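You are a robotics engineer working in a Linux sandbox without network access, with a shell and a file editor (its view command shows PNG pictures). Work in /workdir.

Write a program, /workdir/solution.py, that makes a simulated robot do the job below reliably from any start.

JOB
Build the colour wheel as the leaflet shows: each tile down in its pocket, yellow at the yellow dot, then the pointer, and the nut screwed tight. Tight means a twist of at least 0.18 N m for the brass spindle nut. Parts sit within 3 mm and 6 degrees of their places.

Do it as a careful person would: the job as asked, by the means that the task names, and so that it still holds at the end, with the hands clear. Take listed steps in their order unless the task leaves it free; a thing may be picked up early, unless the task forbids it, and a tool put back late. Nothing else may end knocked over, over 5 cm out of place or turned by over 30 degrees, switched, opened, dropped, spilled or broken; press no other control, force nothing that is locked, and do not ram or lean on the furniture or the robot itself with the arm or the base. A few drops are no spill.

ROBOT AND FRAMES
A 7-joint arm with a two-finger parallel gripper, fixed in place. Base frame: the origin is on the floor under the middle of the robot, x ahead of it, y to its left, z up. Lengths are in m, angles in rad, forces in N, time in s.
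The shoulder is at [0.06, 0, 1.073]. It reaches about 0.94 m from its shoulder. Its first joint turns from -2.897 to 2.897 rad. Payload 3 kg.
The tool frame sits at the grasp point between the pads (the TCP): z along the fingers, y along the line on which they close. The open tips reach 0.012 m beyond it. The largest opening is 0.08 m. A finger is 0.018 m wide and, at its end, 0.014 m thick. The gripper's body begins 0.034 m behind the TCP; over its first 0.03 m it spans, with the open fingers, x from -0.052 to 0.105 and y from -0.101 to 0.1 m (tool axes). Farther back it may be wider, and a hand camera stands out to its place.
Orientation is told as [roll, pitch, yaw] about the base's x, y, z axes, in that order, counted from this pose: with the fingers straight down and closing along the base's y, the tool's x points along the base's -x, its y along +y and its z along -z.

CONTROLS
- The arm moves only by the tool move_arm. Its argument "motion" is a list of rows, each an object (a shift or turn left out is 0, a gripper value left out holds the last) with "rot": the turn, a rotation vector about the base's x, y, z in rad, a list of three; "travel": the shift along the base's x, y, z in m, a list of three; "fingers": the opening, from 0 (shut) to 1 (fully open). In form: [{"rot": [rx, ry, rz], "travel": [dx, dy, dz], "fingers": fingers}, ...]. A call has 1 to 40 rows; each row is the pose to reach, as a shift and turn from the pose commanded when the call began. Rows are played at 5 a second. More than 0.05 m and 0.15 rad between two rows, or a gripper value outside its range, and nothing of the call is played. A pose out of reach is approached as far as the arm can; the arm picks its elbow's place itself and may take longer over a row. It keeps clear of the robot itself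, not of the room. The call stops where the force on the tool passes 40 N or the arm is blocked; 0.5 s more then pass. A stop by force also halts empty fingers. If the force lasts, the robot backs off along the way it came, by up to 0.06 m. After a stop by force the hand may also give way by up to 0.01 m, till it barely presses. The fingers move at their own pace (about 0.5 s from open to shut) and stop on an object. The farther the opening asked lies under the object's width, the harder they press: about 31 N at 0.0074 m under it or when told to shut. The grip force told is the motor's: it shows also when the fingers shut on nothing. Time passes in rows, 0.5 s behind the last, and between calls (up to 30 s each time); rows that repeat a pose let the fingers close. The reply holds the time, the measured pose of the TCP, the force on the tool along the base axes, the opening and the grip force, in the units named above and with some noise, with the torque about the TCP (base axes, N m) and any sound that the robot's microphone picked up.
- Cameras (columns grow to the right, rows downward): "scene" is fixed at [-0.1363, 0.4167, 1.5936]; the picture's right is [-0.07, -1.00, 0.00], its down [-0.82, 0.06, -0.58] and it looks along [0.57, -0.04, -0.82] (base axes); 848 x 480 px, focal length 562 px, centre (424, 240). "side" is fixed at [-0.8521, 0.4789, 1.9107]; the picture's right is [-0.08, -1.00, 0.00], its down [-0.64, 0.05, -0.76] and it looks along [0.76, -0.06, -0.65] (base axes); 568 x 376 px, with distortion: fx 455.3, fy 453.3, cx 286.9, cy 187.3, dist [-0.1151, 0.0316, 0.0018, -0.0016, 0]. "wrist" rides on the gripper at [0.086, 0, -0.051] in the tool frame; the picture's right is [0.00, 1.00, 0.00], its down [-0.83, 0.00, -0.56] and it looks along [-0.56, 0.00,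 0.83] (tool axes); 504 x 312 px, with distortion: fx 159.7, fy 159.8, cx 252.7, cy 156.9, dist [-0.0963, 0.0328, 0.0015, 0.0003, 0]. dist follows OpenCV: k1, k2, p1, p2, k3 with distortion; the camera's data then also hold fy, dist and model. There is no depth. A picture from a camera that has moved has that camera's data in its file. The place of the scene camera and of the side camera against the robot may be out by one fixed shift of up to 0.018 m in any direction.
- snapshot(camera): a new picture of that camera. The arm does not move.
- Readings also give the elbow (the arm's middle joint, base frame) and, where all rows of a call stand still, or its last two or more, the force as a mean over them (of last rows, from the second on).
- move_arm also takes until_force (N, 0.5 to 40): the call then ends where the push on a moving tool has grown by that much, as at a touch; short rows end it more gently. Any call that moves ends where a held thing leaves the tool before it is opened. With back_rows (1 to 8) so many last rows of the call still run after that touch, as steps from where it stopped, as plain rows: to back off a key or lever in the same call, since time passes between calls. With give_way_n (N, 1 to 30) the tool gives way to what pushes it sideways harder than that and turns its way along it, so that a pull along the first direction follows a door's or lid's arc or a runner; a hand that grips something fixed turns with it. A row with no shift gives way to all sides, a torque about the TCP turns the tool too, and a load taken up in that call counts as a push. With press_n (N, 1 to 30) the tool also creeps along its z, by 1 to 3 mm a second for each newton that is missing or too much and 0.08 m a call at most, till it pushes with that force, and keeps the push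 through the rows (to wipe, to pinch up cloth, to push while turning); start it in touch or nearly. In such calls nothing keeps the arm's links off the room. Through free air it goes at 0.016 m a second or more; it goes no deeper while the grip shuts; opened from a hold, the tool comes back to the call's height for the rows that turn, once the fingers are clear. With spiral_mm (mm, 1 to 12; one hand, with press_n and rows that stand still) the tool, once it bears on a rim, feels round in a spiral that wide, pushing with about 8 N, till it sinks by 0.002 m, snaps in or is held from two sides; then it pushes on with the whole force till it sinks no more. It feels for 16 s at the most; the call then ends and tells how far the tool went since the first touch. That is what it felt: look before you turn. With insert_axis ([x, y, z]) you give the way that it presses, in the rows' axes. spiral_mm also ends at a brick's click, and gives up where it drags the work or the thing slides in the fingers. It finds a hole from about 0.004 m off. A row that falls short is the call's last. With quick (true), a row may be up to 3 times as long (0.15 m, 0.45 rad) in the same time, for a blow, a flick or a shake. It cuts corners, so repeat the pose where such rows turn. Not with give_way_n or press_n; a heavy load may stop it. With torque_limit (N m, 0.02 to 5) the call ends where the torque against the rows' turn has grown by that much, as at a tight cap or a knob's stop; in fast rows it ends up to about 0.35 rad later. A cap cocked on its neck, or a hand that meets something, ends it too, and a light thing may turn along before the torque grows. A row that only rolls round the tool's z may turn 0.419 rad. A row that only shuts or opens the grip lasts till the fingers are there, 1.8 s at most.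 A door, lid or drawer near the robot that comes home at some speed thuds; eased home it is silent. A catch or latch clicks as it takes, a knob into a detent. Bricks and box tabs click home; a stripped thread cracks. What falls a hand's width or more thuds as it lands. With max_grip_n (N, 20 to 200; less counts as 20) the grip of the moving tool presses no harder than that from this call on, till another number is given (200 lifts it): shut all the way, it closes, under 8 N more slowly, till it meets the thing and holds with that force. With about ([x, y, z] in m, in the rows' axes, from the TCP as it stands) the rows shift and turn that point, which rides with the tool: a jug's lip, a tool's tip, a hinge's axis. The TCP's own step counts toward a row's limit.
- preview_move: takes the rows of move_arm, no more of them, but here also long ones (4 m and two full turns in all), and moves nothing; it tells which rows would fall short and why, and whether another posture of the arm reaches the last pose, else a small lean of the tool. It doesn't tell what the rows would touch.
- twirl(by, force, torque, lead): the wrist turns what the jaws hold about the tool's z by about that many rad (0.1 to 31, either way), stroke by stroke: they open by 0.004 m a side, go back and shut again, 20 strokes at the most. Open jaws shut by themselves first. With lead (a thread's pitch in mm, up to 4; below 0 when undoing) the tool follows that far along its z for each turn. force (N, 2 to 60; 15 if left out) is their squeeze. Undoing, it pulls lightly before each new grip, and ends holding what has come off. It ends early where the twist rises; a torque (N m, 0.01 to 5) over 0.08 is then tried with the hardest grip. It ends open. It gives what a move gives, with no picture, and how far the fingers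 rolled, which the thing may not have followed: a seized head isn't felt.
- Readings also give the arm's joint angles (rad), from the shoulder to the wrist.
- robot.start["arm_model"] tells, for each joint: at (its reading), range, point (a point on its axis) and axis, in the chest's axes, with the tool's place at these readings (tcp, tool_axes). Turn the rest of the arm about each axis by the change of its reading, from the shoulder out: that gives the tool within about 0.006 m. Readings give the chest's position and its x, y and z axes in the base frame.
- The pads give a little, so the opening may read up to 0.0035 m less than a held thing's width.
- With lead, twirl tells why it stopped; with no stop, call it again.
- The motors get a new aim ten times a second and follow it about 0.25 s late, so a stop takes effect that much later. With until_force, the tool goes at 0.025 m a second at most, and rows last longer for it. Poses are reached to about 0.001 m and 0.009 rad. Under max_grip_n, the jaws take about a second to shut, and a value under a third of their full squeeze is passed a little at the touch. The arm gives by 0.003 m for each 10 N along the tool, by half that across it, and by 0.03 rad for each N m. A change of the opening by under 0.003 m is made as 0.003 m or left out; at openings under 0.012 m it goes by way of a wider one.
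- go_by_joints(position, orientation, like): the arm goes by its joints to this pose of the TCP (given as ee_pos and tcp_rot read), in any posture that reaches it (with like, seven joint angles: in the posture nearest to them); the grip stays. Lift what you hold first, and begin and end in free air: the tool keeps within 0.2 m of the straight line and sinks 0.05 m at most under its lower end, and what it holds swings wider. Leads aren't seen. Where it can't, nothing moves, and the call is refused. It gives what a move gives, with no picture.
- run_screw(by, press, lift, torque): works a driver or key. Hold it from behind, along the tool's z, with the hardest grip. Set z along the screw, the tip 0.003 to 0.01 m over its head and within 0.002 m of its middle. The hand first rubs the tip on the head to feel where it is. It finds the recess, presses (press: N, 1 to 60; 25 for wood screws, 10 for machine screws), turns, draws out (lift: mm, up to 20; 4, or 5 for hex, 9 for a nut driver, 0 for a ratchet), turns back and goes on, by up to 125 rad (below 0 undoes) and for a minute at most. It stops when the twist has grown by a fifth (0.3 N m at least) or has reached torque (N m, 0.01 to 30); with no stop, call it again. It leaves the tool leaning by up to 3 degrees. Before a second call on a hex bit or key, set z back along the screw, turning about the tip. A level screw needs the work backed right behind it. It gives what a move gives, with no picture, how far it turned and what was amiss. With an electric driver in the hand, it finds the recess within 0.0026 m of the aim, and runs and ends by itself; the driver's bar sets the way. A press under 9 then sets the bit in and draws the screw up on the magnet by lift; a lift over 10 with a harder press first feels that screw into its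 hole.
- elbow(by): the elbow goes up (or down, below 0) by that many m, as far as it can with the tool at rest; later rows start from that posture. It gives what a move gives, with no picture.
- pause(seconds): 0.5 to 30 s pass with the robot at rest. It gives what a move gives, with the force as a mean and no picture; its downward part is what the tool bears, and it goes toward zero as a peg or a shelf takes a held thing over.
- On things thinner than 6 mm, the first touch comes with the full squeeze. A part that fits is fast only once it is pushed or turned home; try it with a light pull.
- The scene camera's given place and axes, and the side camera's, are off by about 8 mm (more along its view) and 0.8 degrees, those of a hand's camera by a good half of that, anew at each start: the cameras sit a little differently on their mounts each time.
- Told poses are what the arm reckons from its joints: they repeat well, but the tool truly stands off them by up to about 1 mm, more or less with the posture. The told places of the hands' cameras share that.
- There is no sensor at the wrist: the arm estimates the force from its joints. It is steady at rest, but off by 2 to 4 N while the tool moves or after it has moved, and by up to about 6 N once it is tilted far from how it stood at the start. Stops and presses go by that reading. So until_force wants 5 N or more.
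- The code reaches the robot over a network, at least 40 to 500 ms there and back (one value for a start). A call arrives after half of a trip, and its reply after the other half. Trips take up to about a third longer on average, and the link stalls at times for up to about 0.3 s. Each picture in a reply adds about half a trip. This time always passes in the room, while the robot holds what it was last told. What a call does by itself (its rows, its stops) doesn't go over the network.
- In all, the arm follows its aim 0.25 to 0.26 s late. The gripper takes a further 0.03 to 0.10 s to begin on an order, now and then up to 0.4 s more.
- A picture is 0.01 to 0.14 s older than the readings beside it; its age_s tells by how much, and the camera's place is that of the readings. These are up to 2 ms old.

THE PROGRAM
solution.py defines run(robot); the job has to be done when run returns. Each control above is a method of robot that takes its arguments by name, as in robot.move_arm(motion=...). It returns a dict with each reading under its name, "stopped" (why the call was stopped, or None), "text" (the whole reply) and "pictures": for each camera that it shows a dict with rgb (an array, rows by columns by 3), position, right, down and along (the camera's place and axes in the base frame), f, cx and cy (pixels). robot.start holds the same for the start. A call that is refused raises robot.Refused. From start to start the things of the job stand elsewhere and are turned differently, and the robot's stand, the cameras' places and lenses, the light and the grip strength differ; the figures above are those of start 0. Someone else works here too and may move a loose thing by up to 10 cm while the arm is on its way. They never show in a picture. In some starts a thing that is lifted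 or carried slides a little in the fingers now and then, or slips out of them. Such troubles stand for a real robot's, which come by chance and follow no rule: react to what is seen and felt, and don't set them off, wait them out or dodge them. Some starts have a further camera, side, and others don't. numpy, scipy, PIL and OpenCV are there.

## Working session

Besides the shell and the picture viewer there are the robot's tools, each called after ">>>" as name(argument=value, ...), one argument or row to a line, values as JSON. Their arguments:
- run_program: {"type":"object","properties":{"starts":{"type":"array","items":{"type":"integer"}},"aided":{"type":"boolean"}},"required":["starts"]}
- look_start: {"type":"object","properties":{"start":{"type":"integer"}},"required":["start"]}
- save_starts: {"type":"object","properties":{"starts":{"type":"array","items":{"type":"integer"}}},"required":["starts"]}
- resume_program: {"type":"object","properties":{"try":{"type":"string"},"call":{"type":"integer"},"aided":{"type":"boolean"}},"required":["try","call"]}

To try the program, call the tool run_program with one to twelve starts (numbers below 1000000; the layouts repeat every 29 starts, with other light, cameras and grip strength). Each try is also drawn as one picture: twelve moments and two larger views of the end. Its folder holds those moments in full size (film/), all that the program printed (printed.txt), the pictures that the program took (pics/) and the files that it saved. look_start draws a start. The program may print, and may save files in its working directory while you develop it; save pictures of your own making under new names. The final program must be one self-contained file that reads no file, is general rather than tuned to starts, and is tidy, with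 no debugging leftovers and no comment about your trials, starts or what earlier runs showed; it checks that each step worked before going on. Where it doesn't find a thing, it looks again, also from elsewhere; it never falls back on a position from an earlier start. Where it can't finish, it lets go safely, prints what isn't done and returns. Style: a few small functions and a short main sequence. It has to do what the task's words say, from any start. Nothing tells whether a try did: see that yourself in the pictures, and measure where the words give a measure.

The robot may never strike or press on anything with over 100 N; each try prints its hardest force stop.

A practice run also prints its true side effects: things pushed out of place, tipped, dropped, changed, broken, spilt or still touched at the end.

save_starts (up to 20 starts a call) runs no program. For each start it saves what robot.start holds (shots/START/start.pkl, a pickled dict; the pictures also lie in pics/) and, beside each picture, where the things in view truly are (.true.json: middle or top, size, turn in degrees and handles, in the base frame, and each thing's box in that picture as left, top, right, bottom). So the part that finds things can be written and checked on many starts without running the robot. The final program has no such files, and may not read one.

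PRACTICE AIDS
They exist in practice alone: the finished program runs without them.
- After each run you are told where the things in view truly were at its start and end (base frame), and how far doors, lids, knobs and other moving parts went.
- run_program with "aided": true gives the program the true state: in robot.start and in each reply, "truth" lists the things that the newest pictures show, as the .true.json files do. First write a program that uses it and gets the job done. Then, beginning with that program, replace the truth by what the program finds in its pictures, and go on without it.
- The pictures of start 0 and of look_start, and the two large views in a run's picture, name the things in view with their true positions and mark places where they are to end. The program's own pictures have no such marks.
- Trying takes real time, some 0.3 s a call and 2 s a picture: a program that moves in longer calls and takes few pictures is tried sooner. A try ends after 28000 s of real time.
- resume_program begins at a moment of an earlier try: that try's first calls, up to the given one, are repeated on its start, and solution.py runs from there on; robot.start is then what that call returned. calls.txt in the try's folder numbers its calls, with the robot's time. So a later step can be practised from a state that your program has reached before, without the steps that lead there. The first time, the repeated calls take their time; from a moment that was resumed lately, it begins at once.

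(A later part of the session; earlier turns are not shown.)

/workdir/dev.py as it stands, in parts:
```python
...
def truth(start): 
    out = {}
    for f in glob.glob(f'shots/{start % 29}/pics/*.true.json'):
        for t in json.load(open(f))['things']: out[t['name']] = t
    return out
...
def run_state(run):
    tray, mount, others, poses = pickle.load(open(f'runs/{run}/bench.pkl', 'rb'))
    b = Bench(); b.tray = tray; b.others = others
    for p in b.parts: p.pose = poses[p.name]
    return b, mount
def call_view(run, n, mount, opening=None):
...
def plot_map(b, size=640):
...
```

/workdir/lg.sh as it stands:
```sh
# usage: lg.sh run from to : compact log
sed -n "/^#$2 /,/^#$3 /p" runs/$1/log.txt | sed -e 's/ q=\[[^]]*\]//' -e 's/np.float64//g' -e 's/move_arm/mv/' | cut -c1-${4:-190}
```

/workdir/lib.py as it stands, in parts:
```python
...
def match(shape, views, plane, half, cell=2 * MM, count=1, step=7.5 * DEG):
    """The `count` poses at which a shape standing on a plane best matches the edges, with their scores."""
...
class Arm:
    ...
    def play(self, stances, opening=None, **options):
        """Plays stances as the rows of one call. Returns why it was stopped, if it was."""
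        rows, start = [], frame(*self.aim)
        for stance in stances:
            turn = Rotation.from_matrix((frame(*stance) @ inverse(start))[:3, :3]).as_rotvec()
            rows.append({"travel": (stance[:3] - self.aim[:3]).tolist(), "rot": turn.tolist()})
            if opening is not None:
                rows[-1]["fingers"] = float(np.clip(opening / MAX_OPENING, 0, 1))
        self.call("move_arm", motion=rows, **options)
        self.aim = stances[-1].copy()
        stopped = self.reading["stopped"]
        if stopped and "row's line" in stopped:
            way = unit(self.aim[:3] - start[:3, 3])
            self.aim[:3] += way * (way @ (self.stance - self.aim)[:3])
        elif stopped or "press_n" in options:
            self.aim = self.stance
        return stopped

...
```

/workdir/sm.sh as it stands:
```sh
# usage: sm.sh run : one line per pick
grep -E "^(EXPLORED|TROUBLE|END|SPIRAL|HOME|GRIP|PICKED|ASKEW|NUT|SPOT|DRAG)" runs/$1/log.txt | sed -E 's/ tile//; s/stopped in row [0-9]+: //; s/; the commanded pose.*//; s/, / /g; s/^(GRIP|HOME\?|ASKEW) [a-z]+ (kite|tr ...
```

```bash
cd /workdir && grep -n -B12 -A3 "out of reach" runs/018_start16/log.txt | sed -e 's/np.float64//g' -e 's/move_arm/mv/' | cut -c1-260 | head -70
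```

```text
266-#174 mv 5 {'press_n': 8, 'spiral_mm': 3} t=323.8 p=[0.6089, 0.3971, 0.7894] r=[0.0, -0.003, 1.14] F=[-0.3, -1.1, 0.9] Tz=0.09 w=0.0126 q=[0.64, 0.78, -0.01, 1.67, 0.02, 0.69, -0.52] STOP stopped in row 5: it sank and bears again, or is held from two sides;
267-#175 mv 1  t=324.8 p=[0.6089, 0.3972, 0.7893] r=[0.0, -0.003, 1.14] F=[-0.4, -0.7, 0.7] Tz=0.09 w=0.0226 q=[0.64, 0.78, -0.01, 1.67, 0.02, 0.69, -0.52]  
268-#176 mv 3  t=326.3 p=[0.6087, 0.3971, 0.8288] r=[0.0, -0.003, 1.14] F=[0.0, -0.4, -1.0] Tz=0.12 w=0.0226 q=[0.64, 0.7, -0.01, 1.69, 0.01, 0.74, -0.52]  
269-#177 snap wrist
270-  fit tray ag=1.00 d=[-0.4, -0.3, -0.2] [0.0, 0.0, 0.0]
271-  fit ring ag=0.91 d=[-0.2, 0.3, -0.0] [0.4, -0.2, -0.3]
272-HOME? yellow ring tile Y 0.91 [-0.2, 0.3, -0.0] [0.4, -0.2, -0.3]
273-PLAN green ring tile [196.2, 623.7, 740.5] [0.0, 0.0, 41.2] (330, 0) 1.0s
274-#178 mv 12  t=331.3 p=[0.197, 0.6237, 0.8274] r=[-0.007, -0.004, 0.19] F=[-0.7, -1.6, 0.6] Tz=-0.09 w=0.0363 q=[1.45, 0.61, -0.1, 1.86, 0.08, 0.68, 1.11]  
275-#179 snap wrist
276-  fit ring ag=0.90 d=[0.0, 0.7, 0.0] [0.0, 0.0, -0.4]
277-#180 mv 1  t=332.8 p=[0.1969, 0.6257, 0.8019] r=[0.02, -0.002, 0.187] F=[1.0, 0.6, 8.3] Tz=0.02 w=0.0363 q=[1.44, 0.66, -0.09, 1.86, 0.1, 0.6, 1.1]  
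278:#181 elbow 0 {'by': 0.1} t=334.1 p=[0.1974, 0.6254, 0.8016] r=[0.023, -0.001, 0.185] F=[1.6, 0.4, 7.9] Tz=-0.05 w=0.0363 q=[1.44, 0.66, -0.08, 1.86, 0.1, 0.6, 1.1]  {'out of reach, approached as far as the arm can': 'row 1'}
279-#182 mv 1  t=335.2 p=[0.196, 0.6259, 0.8018] r=[0.021, -0.003, 0.189] F=[0.7, -0.4, 14.0] Tz=-0.05 w=0.0363 q=[1.44, 0.66, -0.08, 1.86, 0.1, 0.6, 1.1]  
280:TROUBLE the arm did not get there (out of reach)
281-#183 mv 4  t=336.9 p=[0.1944, 0.623, 0.8571] r=[-0.021, -0.003, 0.192] F=[0.3, -1.5, -1.4] Tz=-0.18 w=0.0363 q=[1.46, 0.56, -0.1, 1.86, 0.06, 0.74, 1.13]  
282-PLAN green ring tile [195.8, 624.2, 740.5] [0.0, 0.0, 40.8] (330, 0) 0.9s
283-#184 mv 1  t=338.9 p=[0.1942, 0.6207, 0.8569] r=[-0.04, 0.002, 0.192] F=[-0.1, -1.4, -1.0] Tz=-0.17 w=0.0363 q=[1.46, 0.56, -0.1, 1.85, 0.06, 0.77, 1.13]  
284:#185 elbow 0 {'by': 0.1} t=340.1 p=[0.1941, 0.6209, 0.857] r=[-0.04, 0.002, 0.192] F=[-0.1, -1.3, -1.1] Tz=-0.17 w=0.0363 q=[1.46, 0.56, -0.1, 1.85, 0.06, 0.77, 1.13]  {'out of reach, approached as far as the arm can': 'row 1'}
285-#186 mv 1  t=341.2 p=[0.1959, 0.6243, 0.8661] r=[-0.003, 0.002, 0.183] F=[1.2, -1.9, -1.1] Tz=-0.14 w=0.0363 q=[1.45, 0.54, -0.1, 1.87, 0.08, 0.74, 1.13]  
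286-#187 mv 1  t=342.3 p=[0.1964, 0.6253, 0.8282] r=[-0.003, 0.0, 0.183] F=[-0.6, -0.2, -0.3] Tz=0.05 w=0.0363 q=[1.44, 0.61, -0.09, 1.86, 0.08, 0.68, 1.12]  
287-#188 snap wrist
288-  fit ring ag=0.85 d=[0.1, 0.4, 0.0] [0.0, 0.0, -0.1]
289-#189 mv 1  t=343.9 p=[0.1965, 0.6267, 0.8019] r=[0.018, 0.002, 0.183] F=[0.2, -1.2, 8.7] Tz=-0.06 w=0.0363 q=[1.45, 0.66, -0.1, 1.86, 0.12, 0.61, 1.09]  
290:#190 elbow 0 {'by': 0.1} t=345.1 p=[0.1962, 0.6266, 0.8016] r=[0.021, 0.002, 0.183] F=[-0.3, -0.4, 8.1] Tz=-0.04 w=0.0363 q=[1.45, 0.66, -0.09, 1.86, 0.12, 0.61, 1.09]  {'out of reach, approached as far as the arm can': 'row 1'}
291-#191 mv 1  t=346.1 p=[0.1958, 0.6266, 0.802] r=[0.018, 0.001, 0.183] F=[0.3, -0.9, 15.4] Tz=0.07 w=0.0363 q=[1.45, 0.66, -0.1, 1.86, 0.12, 0.61, 1.09]  
292:TROUBLE the arm did not get there (out of reach)
293-#192 mv 4  t=347.8 p=[0.195, 0.6228, 0.8571] r=[-0.023, 0.0, 0.183] F=[0.5, -0.3, -0.3] Tz=-0.05 w=0.0363 q=[1.47, 0.56, -0.12, 1.86, 0.08, 0.75, 1.13]  
294-PLAN green ring tile [195.6, 624.6, 740.5] [0.0, 0.0, 40.6] (330, 0) 0.7s
295-#193 mv 1  t=349.5 p=[0.1947, 0.6206, 0.8569] r=[-0.04, -0.004, 0.183] F=[-1.0, -1.1, 0.7] Tz=-0.07 w=0.0363 q=[1.48, 0.56, -0.12, 1.85, 0.07, 0.77, 1.14]  
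296:#194 elbow 0 {'by': 0.1} t=350.7 p=[0.195, 0.6207, 0.8569] r=[-0.04, -0.004, 0.183] F=[-1.0, -1.1, 0.7] Tz=-0.08 w=0.0363 q=[1.48, 0.56, -0.12, 1.85, 0.07, 0.77, 1.14]  {'out of reach, approached as far as the arm can': 'row 1'}
297-#195 mv 1  t=351.9 p=[0.1954, 0.6243, 0.8653] r=[-0.005, 0.006, 0.192] F=[-0.7, -0.7, -0.1] Tz=-0.08 w=0.0363 q=[1.46, 0.54, -0.11, 1.86, 0.09, 0.75, 1.11]  
298-#196 mv 1  t=352.9 p=[0.1948, 0.6253, 0.8282] r=[-0.003, 0.004, 0.192] F=[-0.3, -0.5, 0.5] Tz=0.1 w=0.0363 q=[1.45, 0.61, -0.1, 1.86, 0.09, 0.68, 1.11]  
299-#197 snap wrist
300-  fit ring ag=0.83 d=[-0.2, -0.2, 0.0] [0.0, 0.0, 0.2]
301-#198 mv 1  t=354.6 p=[0.1965, 0.6257, 0.8021] r=[0.018, 0.004, 0.19] F=[0.8, -0.6, 8.4] Tz=0.04 w=0.0363 q=[1.44, 0.66, -0.08, 1.86, 0.11, 0.61, 1.09]  
302:#199 elbow 0 {'by': 0.1} t=355.8 p=[0.1966, 0.6254, 0.8018] r=[0.019, 0.005, 0.19] F=[0.6, -0.6, 8.7] Tz=0.01 w=0.0363 q=[1.44, 0.66, -0.08, 1.86, 0.11, 0.61, 1.09]  {'out of reach, approached as far as the arm can': 'row 1'}
303-#200 mv 1  t=356.8 p=[0.1962, 0.6262, 0.8019] r=[0.019, -0.003, 0.187] F=[1.0, -2.5, 14.5] Tz=-0.13 w=0.0363 q=[1.44, 0.66, -0.09, 1.86, 0.1, 0.6, 1.1]  
304:TROUBLE the arm did not get there (out of reach)
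305-#201 mv 4  t=358.5 p=[0.1948, 0.6229, 0.8565] r=[-0.023, -0.005, 0.19] F=[0.4, -1.2, -0.9] Tz=-0.16 w=0.0363 q=[1.46, 0.56, -0.11, 1.86, 0.06, 0.74, 1.13]  
306-PLAN green ring tile [195.6, 624.3, 740.5] [0.0, 0.0, 40.8] (330, 0) 0.9s
307-#202 mv 1  t=360.8 p=[0.1941, 0.6219, 0.857] r=[-0.04, -0.002, 0.199] F=[-1.4, -1.2, 0.8] Tz=-0.15 w=0.0363 q=[1.46, 0.56, -0.11, 1.85, 0.06, 0.77, 1.13]  
308:#203 elbow 0 {'by': 0.1} t=362.0 p=[0.194, 0.6219, 0.8569] r=[-0.04, 0.0, 0.199] F=[-1.2, -1.2, 0.6] Tz=-0.15 w=0.0363 q=[1.46, 0.56, -0.11, 1.85, 0.06, 0.77, 1.13]  {'out of reach, approached as far as the arm can': 'row 1'}
309-#204 mv 1  t=363.1 p=[0.1949, 0.6238, 0.8647] r=[-0.003, 0.0, 0.185] F=[0.0, -2.0, -0.2] Tz=0.01 w=0.0363 q=[1.45, 0.54, -0.1, 1.87, 0.08, 0.74, 1.12]  
310-#205 mv 1  t=364.1 p=[0.1961, 0.6243, 0.8282] r=[-0.003, 0.0, 0.185] F=[-0.7, 0.0, 0.6] Tz=0.05 w=0.0363 q=[1.44, 0.61, -0.09, 1.86, 0.08, 0.67, 1.12]  
311-#206 snap wrist
312-  fit ring ag=0.88 d=[0.1, 0.1, 0.0] [0.0, 0.0, -0.2]
313-#207 mv 1  t=365.8 p=[0.1957, 0.6261, 0.8021] r=[0.015, 0.002, 0.185] F=[0.5, -1.6, 6.9] Tz=0.02 w=0.0363 q=[1.45, 0.66, -0.1, 1.86, 0.12, 0.61, 1.09]  
314:#208 elbow 0 {'by': 0.1} t=367.0 p=[0.1959, 0.6257, 0.8016] r=[0.021, 0.002, 0.185] F=[0.7, -1.8, 7.9] Tz=-0.01 w=0.0363 q=[1.45, 0.66, -0.1, 1.86, 0.12, 0.6, 1.09]  {'out of reach, approached as far as the arm can': 'row 1'}
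315-#209 mv 1  t=368.1 p=[0.1962, 0.6259, 0.8016] r=[0.02, 0.003, 0.183] F=[1.9, -1.8, 13.0] Tz=-0.03 w=0.0363 q=[1.45, 0.66, -0.09, 1.86, 0.12, 0.61, 1.09]  
316:TROUBLE the arm did not get there (out of reach)
317-#210 mv 4  t=369.8 p=[0.1955, 0.6232, 0.8574] r=[-0.021, 0.0, 0.183] F=[-0.2, -0.6, 0.2] Tz=-0.27 w=0.0363 q=[1.47, 0.56, -0.12, 1.86, 0.08, 0.75, 1.13]  
318-PLAN violet ring tile [303.6, 599.6, 740.5] [0.0, 0.0, 170.7] (180, 0) 1.1s
319-#211 mv 3  t=372.4 p=[0.302, 0.5968, 0.8566] r=[-0.042, 0.002, -0.166] F=[0.5, -1.2, -1.0] Tz=0.01 w=0.0363 q=[1.36, 0.59, -0.2, 1.81, 0.14, 0.8, 1.26]  
320:#212 elbow 0 {'by': 0.1} t=373.6 p=[0.3025, 0.5965, 0.8569] r=[-0.04, -0.005, -0.166] F=[0.4, -1.3, 0.5] Tz=-0.03 w=0.0363 q=[1.37, 0.59, -0.2, 1.81, 0.14, 0.79, 1.27]  {'out of reach, approached as far as the arm can': 'row 1'}
321-#213 mv 1  t=374.6 p=[0.3034, 0.5993, 0.8661] r=[-0.007, 0.002, -0.166] F=[-0.5, -0.9, -0.4] Tz=-0.16 w=0.0363 q=[1.36, 0.57, -0.19, 1.83, 0.15, 0.77, 1.26]  
322-#214 mv 1  t=376.6 p=[0.3034, 0.5998, 0.8273] r=[-0.002, 0.0, -0.166] F=[0.3, -0.8, -0.9] Tz=0.08 w=0.0363 q=[1.37, 0.64, -0.2, 1.82, 0.18, 0.7, 1.23]  
323-#215 snap wrist
--
399-HOME? red ring tile Y 0.94 [-0.2, 0.2, -0.6] [0.1, 0.1, 0.0]
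400-PLAN green ring tile [195.5, 624.5, 740.5] [0.0, 0.0, 40.6] (330, 0) 1.1s
401-#262 mv 6  t=459.4 p=[0.3938, 0.3793, 0.8287] r=[0.001, 0.009, -1.131] F=[-0.6, -2.6, -0.8] Tz=0.09 w=0.0366 q=[1.27, 0.35, -0.39, 2.37, 0.31, 0.46, 1.75]  
402-#263 mv 10  t=462.2 p=[0.3943, 0.3796, 0.8282] r=[0.002, 0.0, 0.19] F=[-0.5, -2.1, 0.1] Tz=0.2 w=0.0366 q=[1.0, 0.33, -0.14, 2.37, 0.11, 0.44, 0.58]  
403-#264 mv 8  t=464.8 p=[0.1957, 0.6254, 0.8278] r=[-0.002, 0.0, 0.185] F=[0.0, -0.6, 0.6] Tz=0.02 w=0.0366 q=[1.43, 0.61, -0.07, 1.86, 0.06, 0.67, 1.13]  
404-#265 snap wrist
405-  fit ring ag=0.86 d=[0.1, -0.0, 0.0] [0.0, 0.0, 0.1]
406-#266 mv 1  t=466.4 p=[0.1966, 0.6257, 0.8015] r=[0.021, 0.002, 0.185] F=[-0.4, -1.8, 7.8] Tz=-0.16 w=0.0366 q=[1.41, 0.66, -0.06, 1.86, 0.08, 0.6, 1.12]  
407-#267 mv 1 {'until_force': 8} t=468.0 p=[0.1979, 0.6276, 0.7992] r=[0.045, 0.002, 0.181] F=[0.6, -1.2, -2.4] Tz=0.03 w=0.0366 q=[1.4, 0.66, -0.04, 1.87, 0.09, 0.57, 1.11] STOP stopped in row 1: the force on the tool changed by as much as was asked; the comm
408-TROUBLE the hand met something on its way down to the green ring tile
409-#268 mv 4  t=469.7 p=[0.1975, 0.6279, 0.8656] r=[0.042, 0.0, 0.183] F=[-0.1, -1.2, -0.8] Tz=-0.22 w=0.0366 q=[1.4, 0.53, -0.05, 1.89, 0.07, 0.68, 1.12]  
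```

```bash
cd /workdir && grep -n -B9 -A14 "hand met something" runs/018_start16/log.txt | sed -e 's/np.float64//g' -e 's/move_arm/mv/' -e 's/ q=\[[^]]*\]//' | cut -c1-260 | head -70
```

```text
399-HOME? red ring tile Y 0.94 [-0.2, 0.2, -0.6] [0.1, 0.1, 0.0]
400-PLAN green ring tile [195.5, 624.5, 740.5] [0.0, 0.0, 40.6] (330, 0) 1.1s
401-#262 mv 6  t=459.4 p=[0.3938, 0.3793, 0.8287] r=[0.001, 0.009, -1.131] F=[-0.6, -2.6, -0.8] Tz=0.09 w=0.0366  
402-#263 mv 10  t=462.2 p=[0.3943, 0.3796, 0.8282] r=[0.002, 0.0, 0.19] F=[-0.5, -2.1, 0.1] Tz=0.2 w=0.0366  
403-#264 mv 8  t=464.8 p=[0.1957, 0.6254, 0.8278] r=[-0.002, 0.0, 0.185] F=[0.0, -0.6, 0.6] Tz=0.02 w=0.0366  
404-#265 snap wrist
405-  fit ring ag=0.86 d=[0.1, -0.0, 0.0] [0.0, 0.0, 0.1]
406-#266 mv 1  t=466.4 p=[0.1966, 0.6257, 0.8015] r=[0.021, 0.002, 0.185] F=[-0.4, -1.8, 7.8] Tz=-0.16 w=0.0366  
407-#267 mv 1 {'until_force': 8} t=468.0 p=[0.1979, 0.6276, 0.7992] r=[0.045, 0.002, 0.181] F=[0.6, -1.2, -2.4] Tz=0.03 w=0.0366 STOP stopped in row 1: the force on the tool changed by as much as was asked; the commanded pose now lies on the row's line, as far
408:TROUBLE the hand met something on its way down to the green ring tile
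409-#268 mv 4  t=469.7 p=[0.1975, 0.6279, 0.8656] r=[0.042, 0.0, 0.183] F=[-0.1, -1.2, -0.8] Tz=-0.22 w=0.0366  
410-#269 mv 1  t=471.4 p=[0.1975, 0.6277, 0.881] r=[0.042, 0.001, 0.183] F=[0.4, -1.3, -0.3] Tz=-0.19 w=0.0795  
411-#270 elbow 0 {'by': 0.1} t=472.6 p=[0.1975, 0.6277, 0.881] r=[0.042, 0.001, 0.183] F=[0.5, -1.4, -0.3] Tz=-0.19 w=0.0795  {'out of reach, approached as far as the arm can': 'row 1'}
412-#271 mv 1  t=473.6 p=[0.1952, 0.625, 0.8812] r=[-0.005, -0.003, 0.183] F=[-0.3, -0.9, -0.3] Tz=-0.1 w=0.0795  
413-#272 mv 1  t=474.7 p=[0.1934, 0.6154, 0.8811] r=[-0.004, -0.003, 0.155] F=[-0.9, -1.0, -0.3] Tz=-0.03 w=0.0795  
414-#273 snap wrist
415-#274 mv 15  t=479.2 p=[0.1927, 0.615, 0.8807] r=[-0.004, 0.0, 2.26] F=[0.1, -1.3, 0.2] Tz=-0.01 w=0.0795  
416-#275 snap wrist
417-#276 mv 15  t=483.6 p=[0.1942, 0.615, 0.8807] r=[0.002, 0.0, -1.925] F=[-1.3, -0.2, 0.4] Tz=-0.09 w=0.0795  
418-#277 elbow 0 {'by': 0.1} t=485.3 p=[0.1927, 0.6157, 0.8801] r=[-0.002, 0.0, -1.93] F=[-0.2, -1.4, 0.0] Tz=-0.09 w=0.0795  {'out of reach, approached as far as the arm can': 'row 1'}
419-#278 mv 1  t=486.4 p=[0.1942, 0.6144, 0.881] r=[0.0, 0.0, -1.919] F=[-0.9, -1.0, 0.2] Tz=-0.15 w=0.0795  
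420-#279 snap wrist
421-  seen ring 0.7s [203, 533] q=0.75 h179 s0.61; [196, 624] q=0.76 h130 s0.56
422-  seen nut 0.2s [80, 629] q=0.62 h2 s0.73
```

```bash
cd /workdir && cat > t49.py <<'E'
from dev import *
run='018_start16'
b,m=run_state(run); b.height=b.tray[2,3]
ims=[call_view(run,n,m).rgb for n in (265,273,275,279)]
sc=np.array(Image.open(sorted(glob.glob(f'runs/{run}/pics/*_scene.png'))[0]).convert('RGB'))
top=np.vstack([np.hstack(ims[:2]),np.hstack(ims[2:])])
mp=plot_map(b,624)
out=np.hstack([top,mp]); pad=np.zeros((480,out.shape[1],3),np.uint8); pad[:,:848]=sc
Image.fromarray(np.vstack([out,pad])).save('v/a.png')
for k,t in truth(16).items():
    if 'tile' not in k: print(k,t)
E
rm -f v/a.png; python3 t49.py
```

```text
(no output)
```

View /workdir/v/a.png

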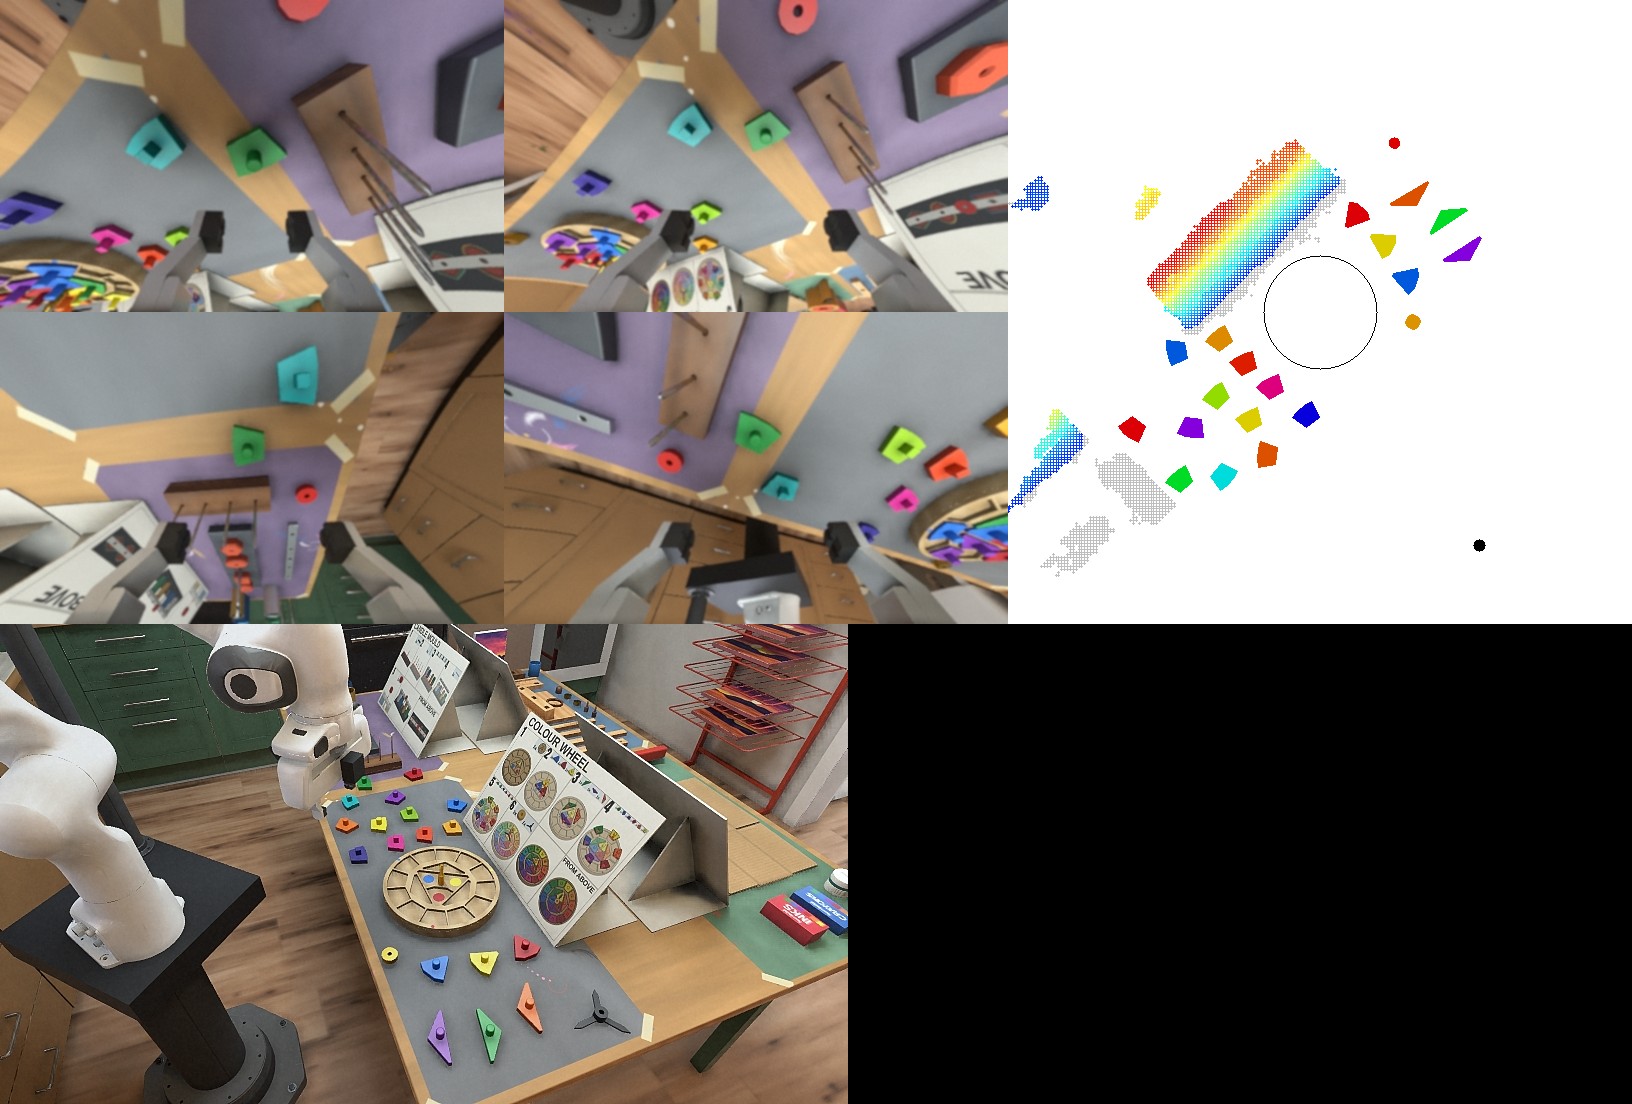

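```bash
cd /workdir && cat > contacts.py <<'E'
import re,sys,numpy as np,ast
for run in sys.argv[1:]:
    last=''; out=[]; f0=np.zeros(3)
    for l in open(f'runs/{run}/log.txt'):
        if l.startswith(('PLAN','FETCH','PICKED','SPOT')): last=l.strip()[:60]
        m=re.match(r'#(\d+) (\w+) (\d+) (\{.*?\})? ?t=\S+ p=(\[.*?\]) r=(\[.*?\]) F=(\[.*?\])',l)
        if not m: continue
        p,r,F=(np.array(ast.literal_eval(m[i])) for i in (5,6,7))
        if np.linalg.norm(F)>6.5 and not (m[4] and 'press' in m[4]) and not (m[3] in '1234' and abs(r[:2]).max()<0.06 and last.startswith('PICKED') and p[2]<0.85):
            out.append(f'  #{m[1]} {m[2]} {m[3]} {m[4] or ""} p={p} r={r} F={F} after {last}')
    print(run,len(out)); print('\n'.join(out[:8])) if out else 0
E
python3 contacts.py $(ls runs | grep -E '^01[678]') | cut -c1-220
```

```text
016_start0 0
016_start2 1
  #143 move_arm 4  p=[0.499  0.4488 1.0796] r=[ 1.000e-03  7.520e-01 -2.347e+00] F=[ 4.5 -3.6  4.1] after PLAN orange triangle tile [604.5, -125.2, 739.9] [0.0, 0.0, 
016_start26 1
  #279 move_arm 3  p=[0.7601 0.2848 0.8051] r=[-0.007  0.786  3.021] F=[ 1.7  5.5 -3.4] after SPOT [767.7, 284.2, 740.1] [0.0, 0.0, -31.8] 1.1s
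016_start3 0
016_start4 2
  #410 move_arm 13 {'until_force': 8} p=[ 0.7321 -0.3338  0.7597] r=[ 0.003 -0.522  0.733] F=[-2.8 -0.1  6.4] after SPOT [735.9, -329.8, 740.2] [0.0, 0.0, 32.2] 1.2s
  #448 move_arm 5  p=[ 0.6186 -0.0493  0.8379] r=[ 0.005 -0.003  0.55 ] F=[-1.7  0.1  9.4] after PICKED nut [30.0, 0.0] 0 w=0.0291
016_start6 0
016_start7 0
016_start8 0
017_start0 0
017_start1 0
017_start11 0
017_start26 2
  #243 move_arm 4  p=[0.7522 0.303  0.8285] r=[0.003 0.782 2.988] F=[ 2.5  6.2 -2.1] after SPOT [759.1, 300.7, 739.9] [0.0, 0.0, -33.8] 1.2s
  #248 move_arm 1  p=[0.7528 0.3021 0.8276] r=[0.004 0.782 2.986] F=[ 2.6  4.6 -4.3] after PLAN red ring tile [759.1, 300.7, 739.9] [0.0, 0.0, -33.8] (
017_start3 0
017_start9 1
  #228 move_arm 13 {'until_force': 8} p=[0.3502 0.7034 0.7693] r=[-0.004  0.869 -3.138] F=[ 0.9 -2.5  7.5] after SPOT [358.2, 702.7, 740.3] [0.0, 0.0, 130.3] 0.9s
018_start0 1
  #418 move_arm 5  p=[0.4688 0.3305 0.8388] r=[0.002 0.003 1.882] F=[-3.1 -3.  13.5] after PICKED nut [60.0, 0.0] 0 w=0.0281
018_start10 0
018_start12 1
  #227 move_arm 13 {'until_force': 8} p=[0.371  0.6839 0.7699] r=[ 1.000e-03  7.920e-01 -2.908e+00] F=[-0.5 -0.4  8.2] after SPOT [378.7, 684.7, 740.7] [0.0, 0.0, -37.1] 1.2s
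018_start13 2
  #209 move_arm 1  p=[0.0762 0.6273 0.8012] r=[-2.300e-02  2.000e-03 -2.831e+00] F=[-0.3 -0.2  8.1] after PLAN green ring tile [76.3, 625.7, 740.9] [0.0, 0.0, -142.1]
  #447 move_arm 13 {'until_force': 8} p=[0.7771 0.2585 0.7609] r=[-0.012 -0.523  1.347] F=[-0.8  0.6  8.1] after SPOT [778.0, 264.2, 740.9] [0.0, 0.0, 16.7] 0.8s
018_start14 1
  #413 move_arm 5  p=[0.4747 0.2648 0.839 ] r=[0.007 0.007 1.341] F=[ 0.2 -0.6 10.5] after PICKED nut [30.0, 0.0] 0 w=0.0293
018_start15 0
018_start16 14
  #180 move_arm 1  p=[0.1969 0.6257 0.8019] r=[ 0.02  -0.002  0.187] F=[1.  0.6 8.3] after PLAN green ring tile [196.2, 623.7, 740.5] [0.0, 0.0, 41.2] 
  #181 elbow 0 {'by': 0.1} p=[0.1974 0.6254 0.8016] r=[ 0.023 -0.001  0.185] F=[1.6 0.4 7.9] after PLAN green ring tile [196.2, 623.7, 740.5] [0.0, 0.0, 41.2] 
  #182 move_arm 1  p=[0.196  0.6259 0.8018] r=[ 0.021 -0.003  0.189] F=[ 0.7 -0.4 14. ] after PLAN green ring tile [196.2, 623.7, 740.5] [0.0, 0.0, 41.2] 
  #189 move_arm 1  p=[0.1965 0.6267 0.8019] r=[0.018 0.002 0.183] F=[ 0.2 -1.2  8.7] after PLAN green ring tile [195.8, 624.2, 740.5] [0.0, 0.0, 40.8] 
  #190 elbow 0 {'by': 0.1} p=[0.1962 0.6266 0.8016] r=[0.021 0.002 0.183] F=[-0.3 -0.4  8.1] after PLAN green ring tile [195.8, 624.2, 740.5] [0.0, 0.0, 40.8] 
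  #191 move_arm 1  p=[0.1958 0.6266 0.802 ] r=[0.018 0.001 0.183] F=[ 0.3 -0.9 15.4] after PLAN green ring tile [195.8, 624.2, 740.5] [0.0, 0.0, 40.8] 
  #198 move_arm 1  p=[0.1965 0.6257 0.8021] r=[0.018 0.004 0.19 ] F=[ 0.8 -0.6  8.4] after PLAN green ring tile [195.6, 624.6, 740.5] [0.0, 0.0, 40.6] 
  #199 elbow 0 {'by': 0.1} p=[0.1966 0.6254 0.8018] r=[0.019 0.005 0.19 ] F=[ 0.6 -0.6  8.7] after PLAN green ring tile [195.6, 624.6, 740.5] [0.0, 0.0, 40.6] 
018_start5 1
  #387 move_arm 13 {'until_force': 8} p=[ 0.6374 -0.4727  0.7596] r=[-0.003 -0.522  0.473] F=[ 1.5 -1.3  6.8] after SPOT [640.9, -469.4, 740.2] [0.0, 0.0, 47.1] 1.5s
```

```bash
cd /workdir && sh lg.sh 018_start13 186 222 250; echo; grep -A12 "^FETCH blue" runs/018_start0/log.txt | sed -e 's/np.float64//g' -e 's/ q=\[[^]]*\]//' | cut -c1-200;  grep -A12 "^FETCH red" runs/017_start26/log.txt | sed -e 's/np.float64//g' -e 's/ q=\[[^]]*\]//' | cut -c1-200
```

```text
#186 mv 1  t=308.5 p=[0.5035, 0.4298, 0.79] r=[-0.009, 0.004, 1.133] F=[-0.9, 0.1, 0.3] Tz=0.02 w=0.0228  
#187 mv 3  t=309.8 p=[0.5036, 0.4299, 0.8302] r=[-0.009, 0.004, 1.133] F=[-0.7, -0.8, -1.5] Tz=-0.21 w=0.0228  
#188 snap wrist
  fit tray ag=1.00 d=[0.3, 0.8, 0.0] [0.0, 0.0, 0.0]
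  fit ring ag=0.86 d=[-0.1, -0.2, -0.3] [-0.4, 0.5, -0.6]
HOME? yellow ring tile Y 0.86 [-0.1, -0.2, -0.3] [-0.4, 0.5, -0.6]
PLAN green ring tile [75.1, 624.1, 740.9] [0.0, 0.0, -150.1] (320, 0) 1.0s
#189 mv 14  t=314.7 p=[0.0749, 0.6239, 0.8285] r=[-0.005, 0.007, 2.969] F=[-1.4, 0.0, 0.4] Tz=-0.07 w=0.0368  
#190 snap wrist
  fit ring ag=0.92 d=[0.4, -0.7, 0.0] [0.0, 0.0, 0.4]
#191 mv 1  t=315.8 p=[0.0747, 0.6246, 0.7981] r=[0.0, 0.005, 2.976] F=[-1.8, -0.2, 1.3] Tz=-0.04 w=0.0368  
#192 mv 1 {'until_force': 8} t=317.7 p=[0.0743, 0.6246, 0.7687] r=[-0.002, 0.005, 2.976] F=[-0.1, -0.2, 0.6] Tz=-0.07 w=0.0368  
#193 mv 1  t=318.7 p=[0.0742, 0.6244, 0.7684] r=[-0.002, 0.005, 2.976] F=[-0.7, -1.1, 1.0] Tz=-0.07 w=0.0126  
#194 mv 4  t=320.0 p=[0.0742, 0.6238, 0.823] r=[-0.002, 0.005, 2.976] F=[-0.5, 0.9, 0.3] Tz=-0.29 w=0.0 STOP stopped in row 4: the held thing left the tool; the commanded pose is now the measured one {'stopped in row 4': 'the held thing left the tool
TROUBLE the arm did not get there (stopped in row 4: the held thing left the tool; the commanded pose is now the measured one)
#195 mv 1  t=321.0 p=[0.0742, 0.6237, 0.8229] r=[-0.002, 0.005, 2.976] F=[-1.0, 0.8, 0.3] Tz=-0.18 w=0.0099  
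#196 mv 3  t=322.3 p=[0.0742, 0.6237, 0.8655] r=[-0.002, 0.005, 2.976] F=[-0.6, 0.0, -0.5] Tz=-0.15 w=0.0099  
#197 mv 1  t=323.7 p=[0.074, 0.6236, 0.88] r=[0.0, 0.005, 2.976] F=[-1.0, 0.6, 0.1] Tz=-0.14 w=0.0797  
#198 mv 4  t=325.2 p=[0.0743, 0.6138, 0.8806] r=[0.0, 0.002, 2.444] F=[0.0, 2.2, -0.1] Tz=-0.1 w=0.0797  
#199 snap wrist
#200 mv 16  t=329.4 p=[0.0747, 0.6144, 0.8801] r=[0.0, 0.0, -1.731] F=[-2.0, 0.7, 0.2] Tz=-0.14 w=0.0797  
#201 snap wrist
#202 mv 16  t=333.6 p=[0.0739, 0.6143, 0.881] r=[-0.004, -0.002, 2.374] F=[0.0, 1.2, -0.1] Tz=-0.17 w=0.0797  
#203 mv 15  t=337.3 p=[0.0734, 0.6143, 0.8811] r=[0.0, -0.004, 0.342] F=[-1.4, 0.6, -1.3] Tz=-0.06 w=0.0797  
#204 snap wrist
  seen ring 0.7s [180, 676] q=0.77 h181 s0.61; [76, 626] q=0.73 h128 s0.52
PLAN green ring tile [76.3, 625.7, 740.9] [0.0, 0.0, -142.1] (340, 0) 1.3s
#205 mv 12  t=343.1 p=[0.075, 0.6203, 0.8801] r=[-0.004, 0.0, 1.974] F=[-1.3, -0.4, 0.6] Tz=-0.09 w=0.0367  
#206 mv 11  t=345.9 p=[0.0762, 0.6258, 0.8807] r=[0.0, 0.002, -2.824] F=[-1.4, 1.5, 0.6] Tz=-0.09 w=0.0367  
#207 mv 2  t=347.0 p=[0.0767, 0.6263, 0.8277] r=[0.0, 0.002, -2.828] F=[-0.8, -1.0, 0.9] Tz=-0.05 w=0.0367  
#208 snap wrist
  fit ring ag=0.75 d=[0.3, 0.2, 0.0] [0.0, 0.0, -0.2]
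  seen ring 0.5s [76, 625] q=0.67 h129 s0.58; [180, 676] q=0.39 h180 s0.33
#209 mv 1  t=349.0 p=[0.0762, 0.6273, 0.8012] r=[-0.023, 0.002, -2.831] F=[-0.3, -0.2, 8.1] Tz=-0.2 w=0.0367  
#210 mv 1 {'until_force': 8} t=350.2 p=[0.0761, 0.6299, 0.7993] r=[-0.046, -0.002, -2.831] F=[0.0, -1.8, 3.0] Tz=-0.12 w=0.0367 STOP stopped in row 1: the force on the tool changed by as much as was asked; the commanded pose now lies on the row's lin
TROUBLE the hand met something on its way down to the green ring tile
#211 mv 4  t=351.7 p=[0.0754, 0.629, 0.8655] r=[-0.038, -0.001, -2.831] F=[-0.3, -0.8, 0.3] Tz=-0.2 w=0.0367  
#212 mv 1  t=353.1 p=[0.0757, 0.6288, 0.8807] r=[-0.038, 0.0, -2.831] F=[-0.5, 0.6, -1.5] Tz=-0.11 w=0.0797  
#213 mv 8  t=355.4 p=[0.0752, 0.6194, 0.8811] r=[-0.042, -0.004, 2.447] F=[-1.5, 1.7, 0.3] Tz=-0.2 w=0.0797  
#214 elbow 0 {'by': 0.1} t=356.4 p=[0.0753, 0.6194, 0.8808] r=[-0.042, -0.002, 2.45] F=[-1.6, 1.8, 0.3] Tz=-0.2 w=0.0797  {'out of reach, approached as far as the arm can': 'row 1'}
#215 mv 1  t=357.2 p=[0.0754, 0.6149, 0.8806] r=[0.005, 0.005, 2.442] F=[-0.8, 2.1, -0.5] Tz=-0.08 w=0.0797  
#216 snap wrist
#217 mv 16  t=361.6 p=[0.0767, 0.615, 0.8805] r=[0.002, 0.004, -1.738] F=[-0.6, 0.7, 1.4] Tz=-0.13 w=0.0797  
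#218 snap wrist
#219 mv 16  t=365.8 p=[0.0757, 0.615, 0.8809] r=[-0.002, 0.002, 2.375] F=[-1.8, 1.0, 0.1] Tz=-0.07 w=0.0797  
#220 mv 15  t=369.4 p=[0.0764, 0.6155, 0.8812] r=[0.003, 0.007, 0.342] F=[-1.0, 0.0, 1.3] Tz=-0.04 w=0.0797  
#221 snap wrist
  seen ring 0.7s [180, 676] q=0.74 h181 s0.61; [76, 626] q=0.69 h128 s0.52
PLAN blue ring tile [306.5, 738.1, 740.9] [0.0, 0.0, 111.6] (230, 0) 0.8s
#222 mv 7  t=373.8 p=[0.3065, 0.7379, 0.8809] r=[-0.001, 0.003, -0.319] F=[-0.5, -0.3, -0.6] Tz=-0.13 w=0.0364  

FETCH blue ring tile r=0.865 (235, 50, 0) 9.7s
#232 move_arm 3  t=382.3 p=[0.4986, 0.2414, 0.9406] r=[-0.012, 0.017, 2.19] F=[0.2, -0.8, -0.4] Tz=0.12 w=0.0366  
#233 move_arm 8  t=384.5 p=[0.3743, 0.5312, 0.9407] r=[-0.011, 0.021, 2.189] F=[1.7, -0.8, 0.2] Tz=0.27 w=0.0366  
#234 move_arm 15  t=388.1 p=[0.3749, 0.5307, 0.9403] r=[0.0, 0.871, -2.914] F=[1.7, -2.2, 0.3] Tz=0.2 w=0.0366  
#235 move_arm 7  t=390.3 p=[0.494, 0.7428, 0.9409] r=[0.004, 0.869, -2.915] F=[3.0, -2.0, 0.9] Tz=0.29 w=0.0366  
#236 move_arm 3  t=391.7 p=[0.4929, 0.7429, 0.8304] r=[0.0, 0.871, -2.917] F=[1.9, -2.5, 0.2] Tz=0.33 w=0.0366  
SLOWROUTE 10s
#237 snap wrist
  fit ring ag=0.67 d=[-0.5, -0.8, 0.0] [0.0, 0.0, 0.4]
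#238 move_arm 1  t=393.6 p=[0.4924, 0.7424, 0.8001] r=[0.0, 0.871, -2.908] F=[0.8, -2.0, -0.1] Tz=0.22 w=0.0366  
#239 move_arm 1 {'until_force': 8} t=395.4 p=[0.4931, 0.7423, 0.7706] r=[-0.002, 0.871, -2.91] F=[1.8, -2.1, 1.6] Tz=0.24 w=0.0366  
#240 move_arm 1  t=396.4 p=[0.4931, 0.7417, 0.7698] r=[0.0, 0.871, -2.908] F=[1.4, -1.5, 0.8] Tz=0.2 w=0.0125  
#241 move_arm 4  t=397.8 p=[0.4928, 0.7419, 0.8297] r=[0.0, 0.87, -2.908] F=[1.8, -2.4, -0.4] Tz=0.31 w=0.0125  
FETCH red ring tile r=0.887 (205, 45, 0) 8.6s
#233 move_arm 9  t=400.0 p=[0.769, 0.3511, 0.8281] r=[0.002, 0.005, 2.63] F=[-0.3, 0.5, -2.9] Tz=-0.2 w=0.0371  
#234 move_arm 8  t=402.4 p=[0.769, 0.3511, 0.8287] r=[-0.007, 0.782, 2.962] F=[2.6, 4.3, -2.3] Tz=-0.46 w=0.0371  
#235 move_arm 4  t=404.7 p=[0.8838, 0.3117, 0.8284] r=[0.005, 0.785, 2.967] F=[0.8, 2.7, -3.0] Tz=-0.32 w=0.0371  
#236 snap wrist
  fit ring ag=0.79 d=[0.7, -2.6, 0.0] [0.0, 0.0, -1.5]
#237 move_arm 1  t=406.7 p=[0.8832, 0.3088, 0.7986] r=[0.004, 0.784, 2.945] F=[2.0, 3.6, -2.5] Tz=-0.3 w=0.0371  
#238 move_arm 1 {'until_force': 8} t=408.6 p=[0.8827, 0.3084, 0.7687] r=[0.003, 0.782, 2.943] F=[2.6, 3.7, -2.1] Tz=-0.24 w=0.0371  
#239 move_arm 1  t=409.7 p=[0.8828, 0.3086, 0.7692] r=[0.002, 0.784, 2.942] F=[2.7, 3.6, -1.2] Tz=-0.32 w=0.0129  
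#240 move_arm 4  t=411.2 p=[0.883, 0.3092, 0.8282] r=[0.004, 0.782, 2.944] F=[1.0, 4.1, -2.4] Tz=-0.58 w=0.0129  
PICKED red ring tile [205.0, 45.0] 0 w=0.0129
PLAN red ring tile [759.1, 300.7, 739.9] [0.0, 0.0, -33.8] (20, 0) 1.1s
SPOT [759.1, 300.7, 739.9] [0.0, 0.0, -33.8] 1.2s
```

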